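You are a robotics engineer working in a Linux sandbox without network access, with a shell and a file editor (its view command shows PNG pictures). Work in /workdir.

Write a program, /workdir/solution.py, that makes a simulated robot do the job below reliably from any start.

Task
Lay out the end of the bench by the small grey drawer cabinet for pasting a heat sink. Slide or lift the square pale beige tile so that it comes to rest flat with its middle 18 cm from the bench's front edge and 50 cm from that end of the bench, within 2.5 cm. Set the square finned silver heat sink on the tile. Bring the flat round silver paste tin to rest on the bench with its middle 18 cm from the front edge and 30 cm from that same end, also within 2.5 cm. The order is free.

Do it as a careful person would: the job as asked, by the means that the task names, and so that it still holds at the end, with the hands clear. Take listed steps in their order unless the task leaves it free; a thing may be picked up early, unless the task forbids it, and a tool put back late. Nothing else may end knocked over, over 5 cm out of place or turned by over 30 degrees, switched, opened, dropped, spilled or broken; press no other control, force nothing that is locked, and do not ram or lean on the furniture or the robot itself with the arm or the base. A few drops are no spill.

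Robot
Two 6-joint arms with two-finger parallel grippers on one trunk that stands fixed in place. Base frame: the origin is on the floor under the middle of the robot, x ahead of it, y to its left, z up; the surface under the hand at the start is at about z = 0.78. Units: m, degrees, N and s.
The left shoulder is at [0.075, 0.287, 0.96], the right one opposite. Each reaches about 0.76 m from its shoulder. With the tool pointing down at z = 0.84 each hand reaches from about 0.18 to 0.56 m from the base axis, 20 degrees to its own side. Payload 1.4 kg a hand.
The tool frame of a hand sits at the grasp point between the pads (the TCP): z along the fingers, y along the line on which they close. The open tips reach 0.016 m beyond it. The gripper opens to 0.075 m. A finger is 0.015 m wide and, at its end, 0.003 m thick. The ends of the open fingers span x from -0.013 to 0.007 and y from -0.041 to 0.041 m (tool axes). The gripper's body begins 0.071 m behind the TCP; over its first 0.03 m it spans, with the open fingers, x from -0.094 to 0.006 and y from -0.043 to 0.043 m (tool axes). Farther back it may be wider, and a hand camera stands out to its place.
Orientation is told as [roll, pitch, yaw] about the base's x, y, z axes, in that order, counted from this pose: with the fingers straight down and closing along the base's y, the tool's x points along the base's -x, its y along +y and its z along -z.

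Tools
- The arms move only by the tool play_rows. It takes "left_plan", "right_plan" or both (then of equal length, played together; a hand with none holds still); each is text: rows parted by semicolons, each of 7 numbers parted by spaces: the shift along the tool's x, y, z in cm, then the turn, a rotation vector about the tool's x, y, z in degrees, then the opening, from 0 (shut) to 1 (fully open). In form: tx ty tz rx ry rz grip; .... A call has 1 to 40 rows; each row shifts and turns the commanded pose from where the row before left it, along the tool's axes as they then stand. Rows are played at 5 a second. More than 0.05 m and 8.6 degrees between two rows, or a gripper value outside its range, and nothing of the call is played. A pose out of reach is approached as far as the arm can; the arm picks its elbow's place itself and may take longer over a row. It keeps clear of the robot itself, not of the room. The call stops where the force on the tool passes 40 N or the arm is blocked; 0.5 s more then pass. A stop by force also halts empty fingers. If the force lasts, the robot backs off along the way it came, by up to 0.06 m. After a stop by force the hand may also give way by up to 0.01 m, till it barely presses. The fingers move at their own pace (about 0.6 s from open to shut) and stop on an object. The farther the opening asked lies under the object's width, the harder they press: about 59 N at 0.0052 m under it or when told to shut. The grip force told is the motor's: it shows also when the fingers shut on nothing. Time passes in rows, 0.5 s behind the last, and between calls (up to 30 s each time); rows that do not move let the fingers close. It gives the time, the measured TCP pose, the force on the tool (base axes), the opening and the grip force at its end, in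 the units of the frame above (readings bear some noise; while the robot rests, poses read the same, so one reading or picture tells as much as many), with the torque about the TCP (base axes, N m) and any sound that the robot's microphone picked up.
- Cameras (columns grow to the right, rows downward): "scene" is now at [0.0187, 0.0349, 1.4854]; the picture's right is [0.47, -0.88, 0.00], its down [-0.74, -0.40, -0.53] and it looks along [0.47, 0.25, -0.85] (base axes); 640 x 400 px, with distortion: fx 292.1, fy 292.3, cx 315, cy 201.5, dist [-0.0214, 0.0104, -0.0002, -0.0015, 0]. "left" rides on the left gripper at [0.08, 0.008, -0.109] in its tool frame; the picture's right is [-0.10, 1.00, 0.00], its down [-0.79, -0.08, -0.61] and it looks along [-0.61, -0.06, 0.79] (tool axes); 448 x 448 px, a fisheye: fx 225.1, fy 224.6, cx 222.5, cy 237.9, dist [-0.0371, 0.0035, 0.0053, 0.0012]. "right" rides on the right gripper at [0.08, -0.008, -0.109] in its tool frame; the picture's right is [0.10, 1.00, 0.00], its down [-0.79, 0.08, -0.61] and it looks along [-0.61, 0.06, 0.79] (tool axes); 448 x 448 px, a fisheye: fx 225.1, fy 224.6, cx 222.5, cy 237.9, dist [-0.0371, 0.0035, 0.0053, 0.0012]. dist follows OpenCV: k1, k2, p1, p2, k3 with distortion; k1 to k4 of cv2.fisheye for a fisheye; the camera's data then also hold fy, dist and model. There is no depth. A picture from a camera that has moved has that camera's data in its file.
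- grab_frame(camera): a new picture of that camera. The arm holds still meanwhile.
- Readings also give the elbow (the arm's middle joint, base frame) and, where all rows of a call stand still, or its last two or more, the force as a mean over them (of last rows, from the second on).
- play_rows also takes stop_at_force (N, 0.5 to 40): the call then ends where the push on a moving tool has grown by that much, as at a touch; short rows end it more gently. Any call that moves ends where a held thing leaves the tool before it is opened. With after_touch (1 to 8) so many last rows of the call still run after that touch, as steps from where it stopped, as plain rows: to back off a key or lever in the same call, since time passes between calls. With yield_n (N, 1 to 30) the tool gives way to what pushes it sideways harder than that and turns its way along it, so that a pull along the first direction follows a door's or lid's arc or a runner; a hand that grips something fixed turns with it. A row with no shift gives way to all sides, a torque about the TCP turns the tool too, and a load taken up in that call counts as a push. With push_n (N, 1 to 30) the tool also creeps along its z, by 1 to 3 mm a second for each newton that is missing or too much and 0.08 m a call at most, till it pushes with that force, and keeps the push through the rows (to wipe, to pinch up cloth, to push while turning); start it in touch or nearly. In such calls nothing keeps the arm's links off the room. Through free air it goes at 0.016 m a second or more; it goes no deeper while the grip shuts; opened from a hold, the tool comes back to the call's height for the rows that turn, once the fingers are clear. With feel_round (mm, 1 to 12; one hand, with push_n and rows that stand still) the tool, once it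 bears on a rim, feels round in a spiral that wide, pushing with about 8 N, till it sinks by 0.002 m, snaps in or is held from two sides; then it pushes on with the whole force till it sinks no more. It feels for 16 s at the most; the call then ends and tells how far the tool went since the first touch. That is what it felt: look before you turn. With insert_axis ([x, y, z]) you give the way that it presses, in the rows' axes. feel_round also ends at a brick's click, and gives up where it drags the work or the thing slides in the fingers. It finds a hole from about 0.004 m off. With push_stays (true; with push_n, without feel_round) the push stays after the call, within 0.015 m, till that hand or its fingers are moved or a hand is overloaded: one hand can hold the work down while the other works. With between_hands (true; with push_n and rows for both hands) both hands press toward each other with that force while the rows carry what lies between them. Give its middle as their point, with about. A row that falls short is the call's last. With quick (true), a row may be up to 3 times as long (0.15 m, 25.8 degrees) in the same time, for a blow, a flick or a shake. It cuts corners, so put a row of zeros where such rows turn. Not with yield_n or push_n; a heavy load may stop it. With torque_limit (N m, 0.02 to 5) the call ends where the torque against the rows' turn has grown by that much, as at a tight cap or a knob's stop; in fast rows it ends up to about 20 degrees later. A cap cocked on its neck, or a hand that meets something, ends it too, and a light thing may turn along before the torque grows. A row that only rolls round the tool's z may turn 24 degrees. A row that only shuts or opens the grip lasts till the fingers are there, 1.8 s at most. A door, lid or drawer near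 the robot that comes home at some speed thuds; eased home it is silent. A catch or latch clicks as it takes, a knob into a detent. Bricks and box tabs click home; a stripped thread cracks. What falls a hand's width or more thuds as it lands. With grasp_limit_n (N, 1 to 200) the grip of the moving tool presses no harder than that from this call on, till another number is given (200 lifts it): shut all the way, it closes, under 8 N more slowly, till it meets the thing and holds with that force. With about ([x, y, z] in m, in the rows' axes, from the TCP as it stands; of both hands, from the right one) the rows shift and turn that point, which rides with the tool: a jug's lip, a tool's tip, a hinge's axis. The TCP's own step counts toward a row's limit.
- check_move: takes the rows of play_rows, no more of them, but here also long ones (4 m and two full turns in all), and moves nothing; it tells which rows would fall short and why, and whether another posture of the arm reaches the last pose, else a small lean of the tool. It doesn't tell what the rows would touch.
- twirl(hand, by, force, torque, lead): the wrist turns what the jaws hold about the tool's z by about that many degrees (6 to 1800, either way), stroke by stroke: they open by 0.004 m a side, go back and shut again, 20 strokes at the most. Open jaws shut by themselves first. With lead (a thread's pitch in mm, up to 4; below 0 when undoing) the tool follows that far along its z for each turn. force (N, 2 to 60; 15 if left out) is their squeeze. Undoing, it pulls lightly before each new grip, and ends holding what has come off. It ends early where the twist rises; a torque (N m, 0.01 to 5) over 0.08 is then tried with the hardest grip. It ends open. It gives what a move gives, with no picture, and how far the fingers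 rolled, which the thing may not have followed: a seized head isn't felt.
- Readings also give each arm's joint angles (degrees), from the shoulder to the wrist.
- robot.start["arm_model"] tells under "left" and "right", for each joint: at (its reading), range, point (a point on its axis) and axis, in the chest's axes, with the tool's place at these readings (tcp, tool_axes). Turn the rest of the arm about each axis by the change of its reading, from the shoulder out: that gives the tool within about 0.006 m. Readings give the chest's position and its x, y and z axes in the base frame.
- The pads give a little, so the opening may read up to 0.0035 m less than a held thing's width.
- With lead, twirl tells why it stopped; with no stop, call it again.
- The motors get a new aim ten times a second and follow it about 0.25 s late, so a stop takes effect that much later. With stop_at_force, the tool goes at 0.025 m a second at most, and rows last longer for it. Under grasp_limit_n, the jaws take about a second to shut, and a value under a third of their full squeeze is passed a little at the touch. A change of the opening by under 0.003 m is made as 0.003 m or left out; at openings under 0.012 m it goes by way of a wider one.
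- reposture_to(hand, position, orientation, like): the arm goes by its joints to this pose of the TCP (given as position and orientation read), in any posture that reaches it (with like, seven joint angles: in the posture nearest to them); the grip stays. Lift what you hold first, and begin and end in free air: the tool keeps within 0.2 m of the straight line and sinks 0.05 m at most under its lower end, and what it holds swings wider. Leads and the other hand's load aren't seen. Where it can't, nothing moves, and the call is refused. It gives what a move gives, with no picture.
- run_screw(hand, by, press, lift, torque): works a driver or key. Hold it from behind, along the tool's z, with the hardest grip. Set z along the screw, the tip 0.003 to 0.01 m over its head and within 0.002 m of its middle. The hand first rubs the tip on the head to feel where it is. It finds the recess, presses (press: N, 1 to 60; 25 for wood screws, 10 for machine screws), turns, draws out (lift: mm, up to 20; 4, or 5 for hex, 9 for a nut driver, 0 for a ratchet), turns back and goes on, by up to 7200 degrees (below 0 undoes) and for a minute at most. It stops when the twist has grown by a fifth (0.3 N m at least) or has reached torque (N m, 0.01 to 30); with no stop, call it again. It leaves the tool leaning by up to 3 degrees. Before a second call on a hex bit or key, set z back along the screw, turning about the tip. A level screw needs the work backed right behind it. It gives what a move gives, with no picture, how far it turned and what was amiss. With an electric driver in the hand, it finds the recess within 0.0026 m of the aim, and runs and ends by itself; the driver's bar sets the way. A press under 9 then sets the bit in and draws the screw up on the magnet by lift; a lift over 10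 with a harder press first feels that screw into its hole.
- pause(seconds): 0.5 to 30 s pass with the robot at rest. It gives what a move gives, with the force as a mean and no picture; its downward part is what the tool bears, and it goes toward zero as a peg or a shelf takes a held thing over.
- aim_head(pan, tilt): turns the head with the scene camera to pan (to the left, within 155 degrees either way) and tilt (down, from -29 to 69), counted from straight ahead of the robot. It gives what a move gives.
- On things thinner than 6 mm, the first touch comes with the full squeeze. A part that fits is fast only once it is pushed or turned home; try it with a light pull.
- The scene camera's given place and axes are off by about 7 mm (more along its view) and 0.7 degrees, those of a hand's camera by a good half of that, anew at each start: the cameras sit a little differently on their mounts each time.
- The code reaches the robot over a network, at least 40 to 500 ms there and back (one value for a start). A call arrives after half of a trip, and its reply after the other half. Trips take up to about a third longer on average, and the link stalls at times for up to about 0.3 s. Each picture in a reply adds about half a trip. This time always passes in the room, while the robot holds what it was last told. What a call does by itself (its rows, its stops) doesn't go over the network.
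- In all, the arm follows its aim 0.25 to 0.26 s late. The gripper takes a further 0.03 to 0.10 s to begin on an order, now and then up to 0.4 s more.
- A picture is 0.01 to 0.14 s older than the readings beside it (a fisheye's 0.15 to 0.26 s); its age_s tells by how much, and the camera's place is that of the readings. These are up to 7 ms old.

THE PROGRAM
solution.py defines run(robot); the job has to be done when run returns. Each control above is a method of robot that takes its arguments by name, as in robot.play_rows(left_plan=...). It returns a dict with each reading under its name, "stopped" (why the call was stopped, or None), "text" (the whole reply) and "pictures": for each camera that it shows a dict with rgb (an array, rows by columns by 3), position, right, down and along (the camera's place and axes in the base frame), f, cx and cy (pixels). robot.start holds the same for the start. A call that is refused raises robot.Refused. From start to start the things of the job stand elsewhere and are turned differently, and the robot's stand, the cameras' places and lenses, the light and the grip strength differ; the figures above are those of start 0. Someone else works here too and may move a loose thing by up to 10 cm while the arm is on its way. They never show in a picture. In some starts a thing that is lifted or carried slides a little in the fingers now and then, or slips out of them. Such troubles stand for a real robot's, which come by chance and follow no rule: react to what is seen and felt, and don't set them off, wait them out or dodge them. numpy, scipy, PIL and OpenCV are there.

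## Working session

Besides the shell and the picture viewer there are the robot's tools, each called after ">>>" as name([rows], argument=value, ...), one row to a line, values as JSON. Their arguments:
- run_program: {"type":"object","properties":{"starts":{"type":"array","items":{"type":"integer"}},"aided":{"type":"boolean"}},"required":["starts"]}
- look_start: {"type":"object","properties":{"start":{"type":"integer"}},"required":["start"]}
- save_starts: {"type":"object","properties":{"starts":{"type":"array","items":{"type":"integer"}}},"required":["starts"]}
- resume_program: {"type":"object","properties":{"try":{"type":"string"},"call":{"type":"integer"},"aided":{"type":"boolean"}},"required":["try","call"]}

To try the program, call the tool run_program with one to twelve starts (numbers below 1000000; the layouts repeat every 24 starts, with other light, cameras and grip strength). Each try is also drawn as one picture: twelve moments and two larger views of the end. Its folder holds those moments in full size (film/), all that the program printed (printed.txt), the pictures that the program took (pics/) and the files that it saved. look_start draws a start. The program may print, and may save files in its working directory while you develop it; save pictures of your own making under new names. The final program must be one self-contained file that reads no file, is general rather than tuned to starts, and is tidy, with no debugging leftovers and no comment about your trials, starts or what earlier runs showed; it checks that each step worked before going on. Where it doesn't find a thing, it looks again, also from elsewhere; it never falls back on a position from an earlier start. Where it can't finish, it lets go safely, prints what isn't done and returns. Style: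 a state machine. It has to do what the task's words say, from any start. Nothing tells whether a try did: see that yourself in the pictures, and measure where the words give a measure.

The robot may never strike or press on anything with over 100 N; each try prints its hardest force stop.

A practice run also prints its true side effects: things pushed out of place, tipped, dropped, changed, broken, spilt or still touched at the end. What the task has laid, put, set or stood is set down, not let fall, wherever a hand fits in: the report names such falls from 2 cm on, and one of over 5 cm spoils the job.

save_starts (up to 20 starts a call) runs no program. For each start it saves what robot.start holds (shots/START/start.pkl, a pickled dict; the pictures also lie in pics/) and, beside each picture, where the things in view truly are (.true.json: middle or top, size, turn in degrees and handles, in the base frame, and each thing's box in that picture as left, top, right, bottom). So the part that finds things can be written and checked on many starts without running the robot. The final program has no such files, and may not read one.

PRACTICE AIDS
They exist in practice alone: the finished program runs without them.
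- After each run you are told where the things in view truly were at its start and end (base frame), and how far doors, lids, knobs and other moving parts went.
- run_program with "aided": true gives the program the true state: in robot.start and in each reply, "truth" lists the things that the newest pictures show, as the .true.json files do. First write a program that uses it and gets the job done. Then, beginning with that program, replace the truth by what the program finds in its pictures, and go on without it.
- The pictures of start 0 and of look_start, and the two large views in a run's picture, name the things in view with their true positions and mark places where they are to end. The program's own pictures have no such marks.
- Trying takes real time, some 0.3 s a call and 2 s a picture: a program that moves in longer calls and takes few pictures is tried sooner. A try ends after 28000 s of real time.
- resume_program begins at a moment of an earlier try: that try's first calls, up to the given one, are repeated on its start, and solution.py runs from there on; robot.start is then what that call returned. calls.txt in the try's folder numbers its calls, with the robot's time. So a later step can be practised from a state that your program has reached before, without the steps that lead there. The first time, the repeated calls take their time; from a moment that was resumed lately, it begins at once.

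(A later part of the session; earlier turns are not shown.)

View /workdir/v/a.png

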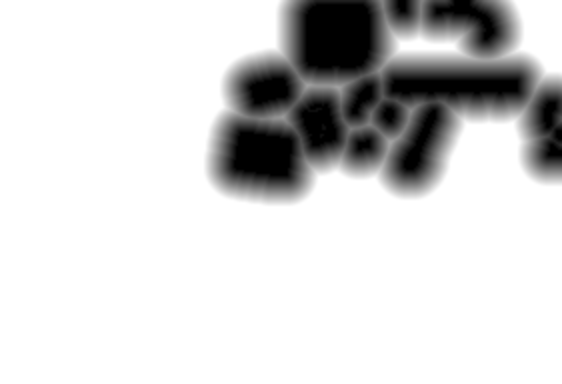

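```bash
cd /workdir; ls -la . src dev runs; wc -l src/*.py; cat src/10_head.py src/20_view.py
```

```text
.:
total 44
drwxr-xr-x  9 agent agent 4096 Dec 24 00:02 .
drwxr-xr-x 22 root  root  4096 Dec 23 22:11 ..
drwxr-xr-x  2 agent agent 4096 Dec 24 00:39 dev
drwxr-xr-x  2 agent agent 4096 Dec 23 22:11 pics
drwxr-xr-x 16 agent agent 4096 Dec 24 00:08 runs
drwxr-xr-x 26 agent agent 4096 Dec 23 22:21 shots
-rw-r--r--  1 agent agent 2817 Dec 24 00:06 solution.py
drwxr-xr-x  2 agent agent 4096 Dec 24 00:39 src
drwxr-xr-x  3 agent agent 4096 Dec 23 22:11 start0
-rw-r--r--  1 agent agent  495 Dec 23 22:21 tab.py
drwxr-xr-x  2 agent agent 4096 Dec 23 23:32 v

dev:
total 504
drwxr-xr-x 2 agent agent   4096 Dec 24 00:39 .
drwxr-xr-x 9 agent agent   4096 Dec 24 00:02 ..
-rw-r--r-- 1 agent agent   1871 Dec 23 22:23 base.py
-rw-r--r-- 1 agent agent   1777 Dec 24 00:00 cam.py
-rw-r--r-- 1 agent agent 431873 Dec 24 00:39 clutter.pkl
-rw-r--r-- 1 agent agent   1415 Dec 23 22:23 e1.py
-rw-r--r-- 1 agent agent   1722 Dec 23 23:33 e2.py
-rw-r--r-- 1 agent agent   1628 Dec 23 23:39 e3.py
-rw-r--r-- 1 agent agent   1109 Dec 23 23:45 e4.py
-rw-r--r-- 1 agent agent    946 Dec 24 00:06 e5.py
-rw-r--r-- 1 agent agent    241 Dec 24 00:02 lib.py
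-rw-r--r-- 1 agent agent   1095 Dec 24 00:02 t1.py
-rw-r--r-- 1 agent agent   1178 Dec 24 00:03 t2.py
-rw-r--r-- 1 agent agent   1054 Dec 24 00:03 t3.py
-rw-r--r-- 1 agent agent   2817 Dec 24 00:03 t4.py
-rw-r--r-- 1 agent agent   1399 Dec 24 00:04 t5.py
-rw-r--r-- 1 agent agent   2528 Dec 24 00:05 t6.py
-rw-r--r-- 1 agent agent    967 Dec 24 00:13 t7.py
-rw-r--r-- 1 agent agent    599 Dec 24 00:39 t8.py
-rw-r--r-- 1 agent agent    423 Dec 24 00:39 t9.py
-rw-r--r-- 1 agent agent   1399 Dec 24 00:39 worlds.py

runs:
total 64
drwxr-xr-x 16 agent agent 4096 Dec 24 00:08 .
drwxr-xr-x  9 agent agent 4096 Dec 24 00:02 ..
drwxr-xr-x  3 agent agent 4096 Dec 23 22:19 002_start1
drwxr-xr-x  4 agent agent 4096 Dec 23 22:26 004_start0
drwxr-xr-x  4 agent agent 4096 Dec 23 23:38 005_start0
drwxr-xr-x  4 agent agent 4096 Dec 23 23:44 006_start0
drwxr-xr-x  4 agent agent 4096 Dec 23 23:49 007_start24
drwxr-xr-x  4 agent agent 4096 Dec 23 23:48 007_start25
drwxr-xr-x  4 agent agent 4096 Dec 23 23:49 007_start26
drwxr-xr-x  4 agent agent 4096 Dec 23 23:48 007_start27
drwxr-xr-x  4 agent agent 4096 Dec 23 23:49 007_start28
drwxr-xr-x  4 agent agent 4096 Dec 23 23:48 007_start29
drwxr-xr-x  4 agent agent 4096 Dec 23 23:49 007_start30
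drwxr-xr-x  4 agent agent 4096 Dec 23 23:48 007_start31
drwxr-xr-x  4 agent agent 4096 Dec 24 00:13 008_start17
drwxr-xr-x  4 agent agent 4096 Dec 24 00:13 008_start8

src:
total 60
drwxr-xr-x 2 agent agent  4096 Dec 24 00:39 .
drwxr-xr-x 9 agent agent  4096 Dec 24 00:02 ..
-rw-r--r-- 1 agent agent  3350 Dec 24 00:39 10_head.py
-rw-r--r-- 1 agent agent  8050 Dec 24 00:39 20_view.py
-rw-r--r-- 1 agent agent  4509 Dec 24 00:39 30_bench.py
-rw-r--r-- 1 agent agent  7435 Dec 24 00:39 40_eye.py
-rw-r--r-- 1 agent agent  3970 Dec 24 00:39 45_world.py
-rw-r--r-- 1 agent agent  3686 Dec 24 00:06 50_kin.py
-rw-r--r-- 1 agent agent 13820 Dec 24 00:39 60_plan.py
  110 src/10_head.py
  161 src/20_view.py
   98 src/30_bench.py
  159 src/40_eye.py
   89 src/45_world.py
   70 src/50_kin.py
  267 src/60_plan.py
  954 total
"""Lay out the end of the bench for pasting a heat sink.

A state machine surveys the bench with the head camera, picks the next step (push the tile, carry the
heat sink, carry the tin), does it under the eye of a hand camera, and surveys again until all is in place.
"""
import copy
import itertools
from dataclasses import dataclass, field, replace

import cv2
import numpy as np
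from scipy import ndimage
from scipy.spatial.transform import Rotation

BENCH_Z = 0.78
UP = np.array([0.0, 0.0, 1.0])
HANDS = ("left", "right")


# ---------------------------------------------------------------- geometry

def turn(rotvec):
    return Rotation.from_rotvec(rotvec).as_matrix()


def rotvec(matrix):
    return Rotation.from_matrix(matrix).as_rotvec()


def heading(angle):
    return np.array([np.cos(angle), np.sin(angle)])


def bearing(vector):
    return float(np.arctan2(vector[1], vector[0]))


def wrap(angle, period=2 * np.pi):
    return (angle + period / 2) % period - period / 2


def at_height(xy, z):
    xy = np.asarray(xy, float)
    return np.concatenate([xy, np.broadcast_to(z, xy.shape[:-1])[..., None]], axis=-1)


def length(vector):
    return np.linalg.norm(vector, axis=-1)


@dataclass(frozen=True)
class Shape:
    name: str
    width: float
    height: float
    is_round: bool
    bevel: float = 0.0

    @property
    def radius(self):
        return self.width / 2 * (1 if self.is_round else np.sqrt(2))


TILE = Shape("tile", 0.100, 0.008, False)
SINK = Shape("heat sink", 0.060, 0.023, False)
TIN = Shape("paste tin", 0.055, 0.018, True, bevel=0.0012)


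@dataclass
class Thing:
    """A thing that lies flat: its middle, its turn and the height of what it rests on."""
    shape: Shape
    xy: np.ndarray
    yaw: float = 0.0
    foot: float = BENCH_Z
    match: float = 0.0

    @property
    def top(self):
        return self.foot + self.shape.height

    def outline(self, count=48):
        """Points along the outline in the plane, and their outward normals."""
        half = self.shape.width / 2
        if self.shape.is_round:
            normals = heading(np.arange(count) * 2 * np.pi / count).T
            return self.xy + half * normals, normals
        per_side = count // 4
        angles = np.repeat(self.yaw + np.arange(4) * np.pi / 2, per_side)
        along = np.tile(np.linspace(-0.85, 0.85, per_side), 4)[:, None]
        normals = heading(angles).T
        return self.xy + half * (normals + along * heading(angles + np.pi / 2).T), normals

    def corners(self):
        """Points in the plane whose hull is the footprint."""
        count = 12 if self.shape.is_round else 4
        return self.xy + self.shape.radius * heading(self.yaw + (np.arange(count) + 0.5) * 2 * np.pi / count).T

    def block(self):
        """Points whose hull is the whole thing."""
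        return np.vstack([at_height(self.corners(), z) for z in (self.foot, self.top)])

    def gap(self, xy):
        """Signed distance of points in the plane from the outline."""
        offset = np.asarray(xy)[..., :2] - self.xy
        if self.shape.is_round:
            return length(offset) - self.shape.width / 2
        local = np.abs(offset @ np.array([heading(self.yaw), heading(self.yaw + np.pi / 2)]).T)
        local -= self.shape.width / 2
        return length(np.maximum(local, 0)) + np.minimum(local.max(axis=-1), 0)


# ---------------------------------------------------------------- pictures

class View:
    """A picture with the model of the camera that took it."""

    def __init__(self, picture):
        self.rgb = np.asarray(picture["rgb"], np.float32)
        self.grey = cv2.GaussianBlur(self.rgb.mean(axis=2), (0, 0), 0.6)
        self.position = np.array(picture["position"], float)
        axes = np.array([picture["right"], picture["down"], picture["along"]], float).T
        self.axes = Rotation.from_matrix(axes).as_matrix()
        self.focal = np.array([picture["f"], picture.get("fy", picture["f"])])
        self.centre = np.array([picture["cx"], picture["cy"]])
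        self.dist = np.array(picture.get("dist", np.zeros(5)), float)
        self.fisheye = picture.get("model") == "fisheye"
        self.usable = np.ones(self.grey.shape, np.float32)

    def project(self, points):
        local = (np.asarray(points) - self.position) @ self.axes
        if self.fisheye:
            radius = np.hypot(local[..., 0], local[..., 1]) + 1e-12
            angle = np.arctan2(radius, local[..., 2])
            bent = angle * np.polyval([*self.dist[3::-1], 1], angle ** 2)
            return local[..., :2] * (bent / radius)[..., None] * self.focal + self.centre
        depth = np.maximum(local[..., 2], 1e-3)
        x, y = local[..., 0] / depth, local[..., 1] / depth
        k1, k2, p1, p2, k3 = self.dist
        r2 = np.minimum(x * x + y * y, 4.0)
        scale = np.polyval([k3, k2, k1, 1], r2)
        bent = [x * scale + 2 * p1 * x * y + p2 * (r2 + 2 * x * x), y * scale + p1 * (r2 + 2 * y * y) + 2 * p2 * x * y]
        return np.stack(bent, axis=-1) * self.focal + self.centre

    def sample(self, pixels, image=None):
        image = self.grey if image is None else image
        return ndimage.map_coordinates(image, [pixels[..., 1], pixels[..., 0]], order=1, cval=0.0)

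    def sees(self, pixels):
        return self.sample(pixels, self.usable) > 0.99

    def without(self, *hulls, margin=2):
        """The same view, with the hulls of these sets of points masked out."""
        hidden = np.zeros(self.grey.shape, np.uint8)
        for hull in hulls:
            cv2.fillConvexPoly(hidden, cv2.convexHull(np.round(self.project(hull)).astype(np.int32)), 1)
        view = copy.copy(self)
        view.usable = self.usable * ~ndimage.binary_dilation(hidden, iterations=margin)
        return view

    def edges(self, points, outside, reach):
        """Look across expected edges (bright at points, dark toward outside), up to reach pixels each way.

        Gives the pixel where each edge was found, its normal in the picture and its strength (0 to 1).
        """
        pixels = self.project(points)
        along = self.project(points + outside[:, 1] * 1e-3) - pixels
        normals = along[:, ::-1] * [1, -1] / (length(along)[:, None] + 1e-12)
        outward = self.project(points + outside[:, 0] * 1e-3) - pixels
        normals *= np.sign((normals * outward).sum(axis=1))[:, None]
        steps = np.arange(-reach - 1, reach + 1.01, 0.5)
        track = pixels[:, None] + steps[:, None] * normals[:, None]
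        profile = self.sample(track)
        drop = profile[:, :-4] - profile[:, 4:]
        steps = steps[2:-2]
        best = np.argmax((drop * np.exp(-0.5 * (steps / (1.2 * reach)) ** 2))[:, 1:-1], axis=1) + 1
        rows = np.arange(len(points))
        before, peak, after = drop[rows, best - 1], drop[rows, best], drop[rows, best + 1]
        fine = np.clip(0.5 * (after - before) / np.maximum(2 * peak - before - after, 1e-6), -1, 1)
        found = pixels + (steps[best] + 0.5 * fine)[:, None] * normals
        seen = self.sees(track[rows, best]) & self.sees(track[rows, best + 4]) & self.sees(pixels)
        strength = np.clip(peak / (0.2 * profile[rows, best + 4] + 6), 0, 1)
        return found, normals, np.where(seen, strength, np.nan)


def rim(xy, normals, z):
    """Edge points at height z, each with the way to its dark side and the way along it."""
    ways = np.stack([at_height(normals, 0.0), at_height(normals[:, ::-1] * [-1, 1], 0.0)], axis=1)
    return at_height(xy, z), ways


def fit_edges(view, model, spread, reaches):
    """Adjust the parameters of model (from zero, within about spread) till its edges lie on those in view.

    Gives the parameters, the share of the visible edge that was met, and the share that is visible.
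    """
    spread = np.asarray(spread, float)
    params = np.zeros(len(spread))
    for reach in reaches:
        found, normals, strength = view.edges(*model(params), reach)
        strength = np.nan_to_num(strength)

        def misses(p):
            return ((view.project(model(p)[0]) - found) * normals).sum(axis=1)

        miss = misses(params)
        slope = np.stack([(misses(params + 0.01 * step) - miss) / 0.01 for step in np.diag(spread)], axis=1)
        change = np.zeros(len(spread))
        for softness in (reach, reach / 2, reach / 4):
            weight = strength ** 2 / (1 + ((miss + slope @ change) / softness) ** 2)
            change = -np.linalg.solve(slope.T @ (weight[:, None] * slope) + np.eye(len(spread)),
                                      slope.T @ (weight * miss) + params / spread)
        params = params + change * spread
    points, outside = model(params)
    found, _, strength = view.edges(points, outside, 3)
    seen = ~np.isnan(strength)
    met = strength * np.exp(-0.5 * (length(found - view.project(points)) / 0.9) ** 4)
    return params, float(met[seen].mean()) if seen.any() else 0.0, float(seen.mean())


class Plan:
    """A grid over the bench; rows run along the base's x, columns along its y."""

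    def __init__(self, low, high, cell):
        self.low, self.cell = np.array(low, float), cell
        axes = [np.arange(a, b, cell) for a, b in zip(low, high)]
        self.xy = np.stack(np.meshgrid(*axes, indexing="ij"), axis=-1)

    def index(self, xy):
        index = np.round((np.asarray(xy)[..., :2] - self.low) / self.cell).astype(int)
        return tuple(np.clip(index[..., k], 0, self.xy.shape[k] - 1) for k in (0, 1))


def guesses(view, shape, plan, foot, allowed=None, count=4):
    """The places on the plan where the picture looks most like the bright top of the shape."""
    pixels = view.project(at_height(plan.xy, foot + shape.height))
    flat = cv2.GaussianBlur(np.log(view.sample(pixels) + 20), (0, 0), 1.0)
    slope = np.stack(np.gradient(flat), axis=-1)
    slope *= ndimage.binary_erosion(view.sees(pixels), iterations=2)[..., None] / (length(slope)[..., None] + 0.04)
    half = int(shape.radius / plan.cell) + 2
    yaws = [0.0] if shape.is_round else np.radians(np.arange(0, 90, 6))
    scores = np.zeros((len(yaws), *flat.shape), np.float32)
    for score, yaw in zip(scores, yaws):
        xy, normals = Thing(shape, np.zeros(2), yaw).outline(96)
        kernel = np.zeros((2 * half + 1, 2 * half + 1, 2), np.float32)
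        np.add.at(kernel, tuple((np.round(xy / plan.cell).astype(int) + half).T), -normals / len(xy))
        for k in (0, 1):
            score += cv2.filter2D(slope[..., k], -1, kernel[..., k], borderType=cv2.BORDER_CONSTANT)
    best = scores.max(axis=0) * (1 if allowed is None else allowed)
    things = []
    for _ in range(count):
        cell = np.unravel_index(np.argmax(best), best.shape)
        if best[cell] < 0.2:
            break
        things.append(Thing(shape, plan.xy[cell], yaws[np.argmax(scores[:, cell[0], cell[1]])], foot, best[cell]))
        best[length(plan.xy - plan.xy[cell]) < 0.012] = 0
    return things


def settle(view, guess):
    """Fit a guess to the picture; match tells how well shape and size agree."""
    def placed(p):
        return replace(guess, xy=guess.xy + p[:2], yaw=guess.yaw + p[2])

    def model(p):
        thing = placed(p)
        xy, normals = thing.outline()
        return rim(xy + (p[3] - thing.shape.bevel) * normals, normals, thing.top)

    params, met, seen = fit_edges(view, model, (0.01, 0.01, 0.2, 0.0004), (3, 2, 2))
    return replace(placed(params), match=met * seen)
```

```bash
cd /workdir; cat src/30_bench.py src/40_eye.py
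```

```text
# ---------------------------------------------------------------- the bench

TRIM_WIDTH = 0.0036


@dataclass
class Bench:
    """The bench's front corner at the cabinet's end, and the ways into and along the bench from there.

    cabinet holds how far the cabinet's near side is from the front edge, and its drawer face from the end.
    """
    corner: np.ndarray
    inward: np.ndarray
    along: np.ndarray
    cabinet: tuple = None

    def place(self, from_front, from_end):
        return self.corner + np.multiply.outer(from_front, self.inward) + np.multiply.outer(from_end, self.along)

    def measure(self, xy):
        """Distances of points from the front edge and from the end."""
        offset = np.asarray(xy)[..., :2] - self.corner
        return offset @ self.inward, offset @ self.along


def trim_strength(view, xy, inward):
    """How clearly the thin bright trim of the dark bench top runs through these points (0 to 1)."""
    def grey(shift):
        return view.sample(view.project(at_height(xy + shift * inward, BENCH_Z)))

    trim, mat, beyond = grey(0.0), np.maximum(grey(0.008), grey(0.016)), grey(-0.008)
    return np.clip(np.minimum(trim - mat, 2 * (trim - beyond)) / (0.6 * mat + 20), 0, 1)


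def find_trim(view, origin, inward_angle, angles, offsets, span):
    """The best straight run of trim, as a point on it and its inward normal; None if there is none."""
    best = (0.0, None, None)
    for angle in inward_angle + angles:
        inward, along = heading(angle), heading(angle - np.pi / 2)
        xy = origin + offsets[:, None, None] * inward + span[:, None] * along
        score = trim_strength(view, xy, inward).mean(axis=1)
        if score.max() > best[0]:
            best = (score.max(), xy[np.argmax(score)], inward)
    score, xy, inward = best
    if score < 0.3:
        return None
    shifts = np.linspace(-0.008, 0.008, 33)
    profile = view.sample(view.project(at_height(xy[:, None] + shifts[:, None] * inward, BENCH_Z)))
    weight = np.maximum(profile - (0.6 * profile.max(axis=1) + 0.4 * profile.min(axis=1))[:, None], 1e-6)
    xy = xy + (weight @ shifts / weight.sum(axis=1))[:, None] * inward
    xy = xy[trim_strength(view, xy, inward) > 0.3]
    if len(xy) < 12:
        return None
    line = cv2.fitLine((xy * 1000).astype(np.float32), cv2.DIST_HUBER, 1.0, 0.01, 0.001).ravel().astype(float)
    normal = np.array([-line[1], line[0]])
    return line[2:] / 1000, normal * np.sign(normal @ inward)


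def find_cabinet(view, bench):
    """The cabinet stands where the end's trim stops and a lighter wall rises from the bench top."""
    def shade(from_front, from_end, z):
        from_front, from_end, z = np.broadcast_arrays(from_front, from_end, z)
        return np.log(view.sample(view.project(at_height(bench.place(from_front, from_end), z))) + 10)

    depths = np.arange(0.16, 0.48, 0.002)
    across = np.linspace(0.015, 0.13, 24)
    rise = shade(depths[:, None] + 0.005, across, BENCH_Z) - shade(depths[:, None] - 0.005, across, BENCH_Z)
    trim = trim_strength(view, bench.place(depths, np.full_like(depths, TRIM_WIDTH / 2)), bench.along)
    trim_stops = np.convolve(np.pad(trim, 15, mode="edge"), np.sign(np.arange(-15, 16)) / 15, mode="valid")
    score = np.tanh(rise / 0.15).mean(axis=1) + trim_stops
    if score.max() < 0.6:
        return None
    depth = depths[np.argmax(score)]
    widths = np.arange(0.08, 0.30, 0.002)
    heights = BENCH_Z + np.linspace(0.03, 0.22, 40)
    step = shade(depth, widths[:, None] + 0.002, heights) - shade(depth, widths[:, None] - 0.002, heights)
    edge = np.tanh(np.abs(step) / 0.12).mean(axis=1)
    return depth, widths[np.argmax(edge > 0.7 * edge.max())] + 0.004


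def find_bench(view):
    front = find_trim(view, np.zeros(2), 0.0, np.radians(np.arange(-20, 20.1, 0.5)),
                      np.arange(0.14, 0.50, 0.002), np.linspace(-0.22, 0.35, 90))
    if front is None:
        return None
    on_front, inward = front
    along = heading(bearing(inward) - np.pi / 2)
    end = find_trim(view, on_front, bearing(along), np.radians(np.arange(-4, 4.1, 0.5)),
                    np.arange(-0.75, -0.15, 0.002), -np.linspace(0.01, 0.28, 70))
    if end is None:
        return None
    on_end, end_normal = end
    corner = np.linalg.solve([inward, end_normal], [inward @ on_front, end_normal @ on_end])
    bench = Bench(corner - (inward + along) * TRIM_WIDTH / 2, inward, along)
    bench.cabinet = find_cabinet(view, bench)
    return bench if bench.cabinet else None


# ---------------------------------------------------------------- the hand cameras

FULL_OPENING = 0.075
FINGER_INNER_EDGE = np.array([[-0.0046, 0.0375, 0.016], [-0.0186, 0.0375, 0.0], [-0.0377, 0.0375, -0.03]])
FINGER_OUTER_EDGE = np.array([[0.005, 0.0411, 0.016], [0.005, 0.0467, -0.012], [0.005, 0.0562, -0.034],
                              [0.005, 0.0618, -0.048]])
FINGER_ROOT = np.array([[0.005, 0.064, -0.066], [-0.055, 0.064, -0.066], [-0.055, 0.0375, -0.05]])


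@dataclass
class Pose:
    position: np.ndarray
    axes: np.ndarray

    def apply(self, points):
        return self.position + np.asarray(points) @ self.axes.T

    def local(self, points):
        return (np.asarray(points) - self.position) @ self.axes

    def shifted(self, shift):
        return Pose(self.position + shift, self.axes)

    def spun(self, angle, pivot):
        """This pose, turned about the vertical through a point."""
        spin = turn(UP * angle)
        return Pose(pivot + spin @ (self.position - pivot), spin @ self.axes)


def finger(points, side, opening):
    """Points of the fully open finger, moved to the given side and opening."""
    return (points - [0, (FULL_OPENING - opening) / 2, 0]) * [1, side, 1]


def finger_edges(opening):
    points, ways = [], []
    for side, (edge, dark) in itertools.product((1, -1), ((FINGER_INNER_EDGE, (1, 0, 0)),
                                                          (FINGER_OUTER_EDGE, (0, -1, 0)))):
        edge = finger(edge, side, opening)
        for start, end in zip(edge, edge[1:]):
            points += [start + share * (end - start) for share in np.linspace(0.1, 0.9, 7)]
            ways += [[np.multiply(dark, [1, side, 1]), (end - start) / length(end - start)]] * 7
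    return np.array(points), np.array(ways)


class Eye:
    """A hand camera; its true seat on the gripper is learnt from where it sees the open fingers."""

    def __init__(self):
        self.seats = []

    def view(self, picture, read, opening):
        """The picture in the tool's frame, with the gripper itself masked out."""
        view = View(picture)
        view.position = read.axes.T @ (view.position - read.position)
        view.axes = read.axes.T @ view.axes
        if opening > FULL_OPENING - 0.002:
            self.learn_seat(view, opening)
        if self.seats:
            seat = np.median(self.seats, axis=0)
            view.position, view.axes = view.position + seat[:3], turn(seat[3:]) @ view.axes
        hull = np.vstack([FINGER_INNER_EDGE, FINGER_OUTER_EDGE, FINGER_ROOT])
        body = np.array(list(itertools.product((0.008, -0.09), np.linspace(-0.07, 0.07, 5), (-0.062, -0.2))))
        rows, columns = np.indices(view.grey.shape)
        view.usable *= np.hypot(columns - view.centre[0], rows - view.centre[1]) < view.focal[0]
        return view.without(finger(hull, 1, opening), finger(hull, -1, opening), body)

    def learn_seat(self, view, opening):
        points, ways = finger_edges(opening)
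        shifts = np.array(list(itertools.product(np.arange(-0.014, 0.0141, 0.002), repeat=3)))[:, None]
        across = ways[:, 0] * [0.0045, 0.0015, 0]
        bright, dark = (view.sample(view.project(points + sign * across - shifts)) + 8 for sign in (-1, 1))
        rough = shifts[np.argmax(np.tanh(4 * np.log(bright / dark)).mean(axis=1)), 0]

        def model(p):
            return (points - rough - p[:3] - view.position) @ turn(p[3:]) + view.position, ways

        params, met, _ = fit_edges(view, model, [0.004] * 3 + [0.005] * 3, (4, 3, 2, 2))
        if met > 0.75:
            self.seats.append(np.concatenate([rough + params[:3], params[3:]]))


def mounted(view, pose):
    """A view given in the tool's frame, as it stands in the room when the tool is at pose."""
    placed = copy.copy(view)
    placed.position, placed.axes = pose.apply(view.position), pose.axes @ view.axes
    return placed


def thing_edges(thing):
    xy, normals = thing.outline()
    return rim(xy - thing.shape.bevel * normals, normals, thing.top)


def bench_edges(bench):
    """The inner sides of the trim along the front and along the end."""
    front = bench.place(np.full(40, TRIM_WIDTH), np.linspace(0.02, 0.7, 40))
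    end = bench.place(np.linspace(0.02, bench.cabinet[0] - 0.03, 24), np.full(24, TRIM_WIDTH))
    return [rim(front, np.tile(bench.inward, (40, 1)), BENCH_Z), rim(end, np.tile(bench.along, (24, 1)), BENCH_Z)]


def fit_pose(view, pose, marks, reaches, spread=(0.012, 0.06)):
    """The tool's pose, near pose, from which the edges in marks lie where the hand camera sees them."""
    points, ways = (np.concatenate(part) for part in zip(*marks))

    def model(p):
        spin = turn(p[3:])
        return (points - pose.position - p[:3]) @ spin + pose.position, ways @ spin

    params, met, seen = fit_edges(mounted(view, pose), model, np.repeat(spread, 3), reaches)
    return Pose(pose.position + params[:3], turn(params[3:]) @ pose.axes), met, seen


def agreement(view, pose, mark):
    """The share of a mark's visible edge that lies where it should, and the share that is visible."""
    return fit_pose(view, pose, [mark], (3, 2), spread=(0.0006, 0.001))[1:]


def sight_thing(view, pose, thing, window):
    """The tool's pose relative to a thing that is expected within window of where it should appear."""
    plan = Plan(thing.xy - window - thing.shape.radius - 0.01, thing.xy + window + thing.shape.radius + 0.01, 0.0015)
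    near = length(plan.xy - thing.xy) < window
    starts = []
    for rise in np.arange(-2, 3) * 0.008:
        for guess in guesses(mounted(view, pose), thing.shape, plan, thing.foot + rise, near, count=2):
            twist = 0.0 if thing.shape.is_round else wrap(thing.yaw - guess.yaw, np.pi / 2)
            spin = turn(UP * np.clip(twist, -0.2, 0.2))
            position = at_height(thing.xy, thing.top) + spin @ (pose.position - at_height(guess.xy, guess.top))
            starts.append((guess.match, Pose(position, spin @ pose.axes)))
    best, best_score = None, 0.0
    for _, start in sorted(starts, key=lambda item: -item[0])[:4]:
        fitted, met, seen = fit_pose(view, start, [thing_edges(thing)], (5, 4, 3, 2, 2))
        plausible = length(rotvec(fitted.axes @ pose.axes.T)) < 0.25 and abs(fitted.position[2] - pose.position[2]) < 0.03
        if plausible and met > 0.72 and seen > 0.5 and met * seen > best_score:
            best, best_score = fitted, met * seen
    return best


def sight(view, pose, thing, marks, window):
    """The tool's pose on the map, from the thing and from other marks in view.

    Gives None if the thing isn't there, else the pose and whether the other marks bear it out.
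    """
    pose = sight_thing(view, pose, thing, window)
    if pose is None:
        return None
    own, best = thing_edges(thing), None
    for twist in (0.0, 0.05, -0.05, 0.1, -0.1) if thing.shape.is_round else (0.0,):
        start = pose.spun(twist, at_height(thing.xy, thing.top))
        fitted = fit_pose(view, start, [own, own, *marks], (8, 6, 4, 3, 2))[0]
        met, seen = np.array([agreement(view, fitted, mark) for mark in marks]).T
        if best is None or met @ seen > best[0] @ best[1]:
            best = (met, seen, fitted)
    met, seen, fitted = best
    if met @ seen < 0.4 * seen.sum() or np.any((seen > 0.8) & (met < 0.3)):
        return pose, seen.sum() < 0.5
    return fit_pose(view, fitted, [own], (3, 2, 2), spread=(0.004, 0.004))[0], True
```

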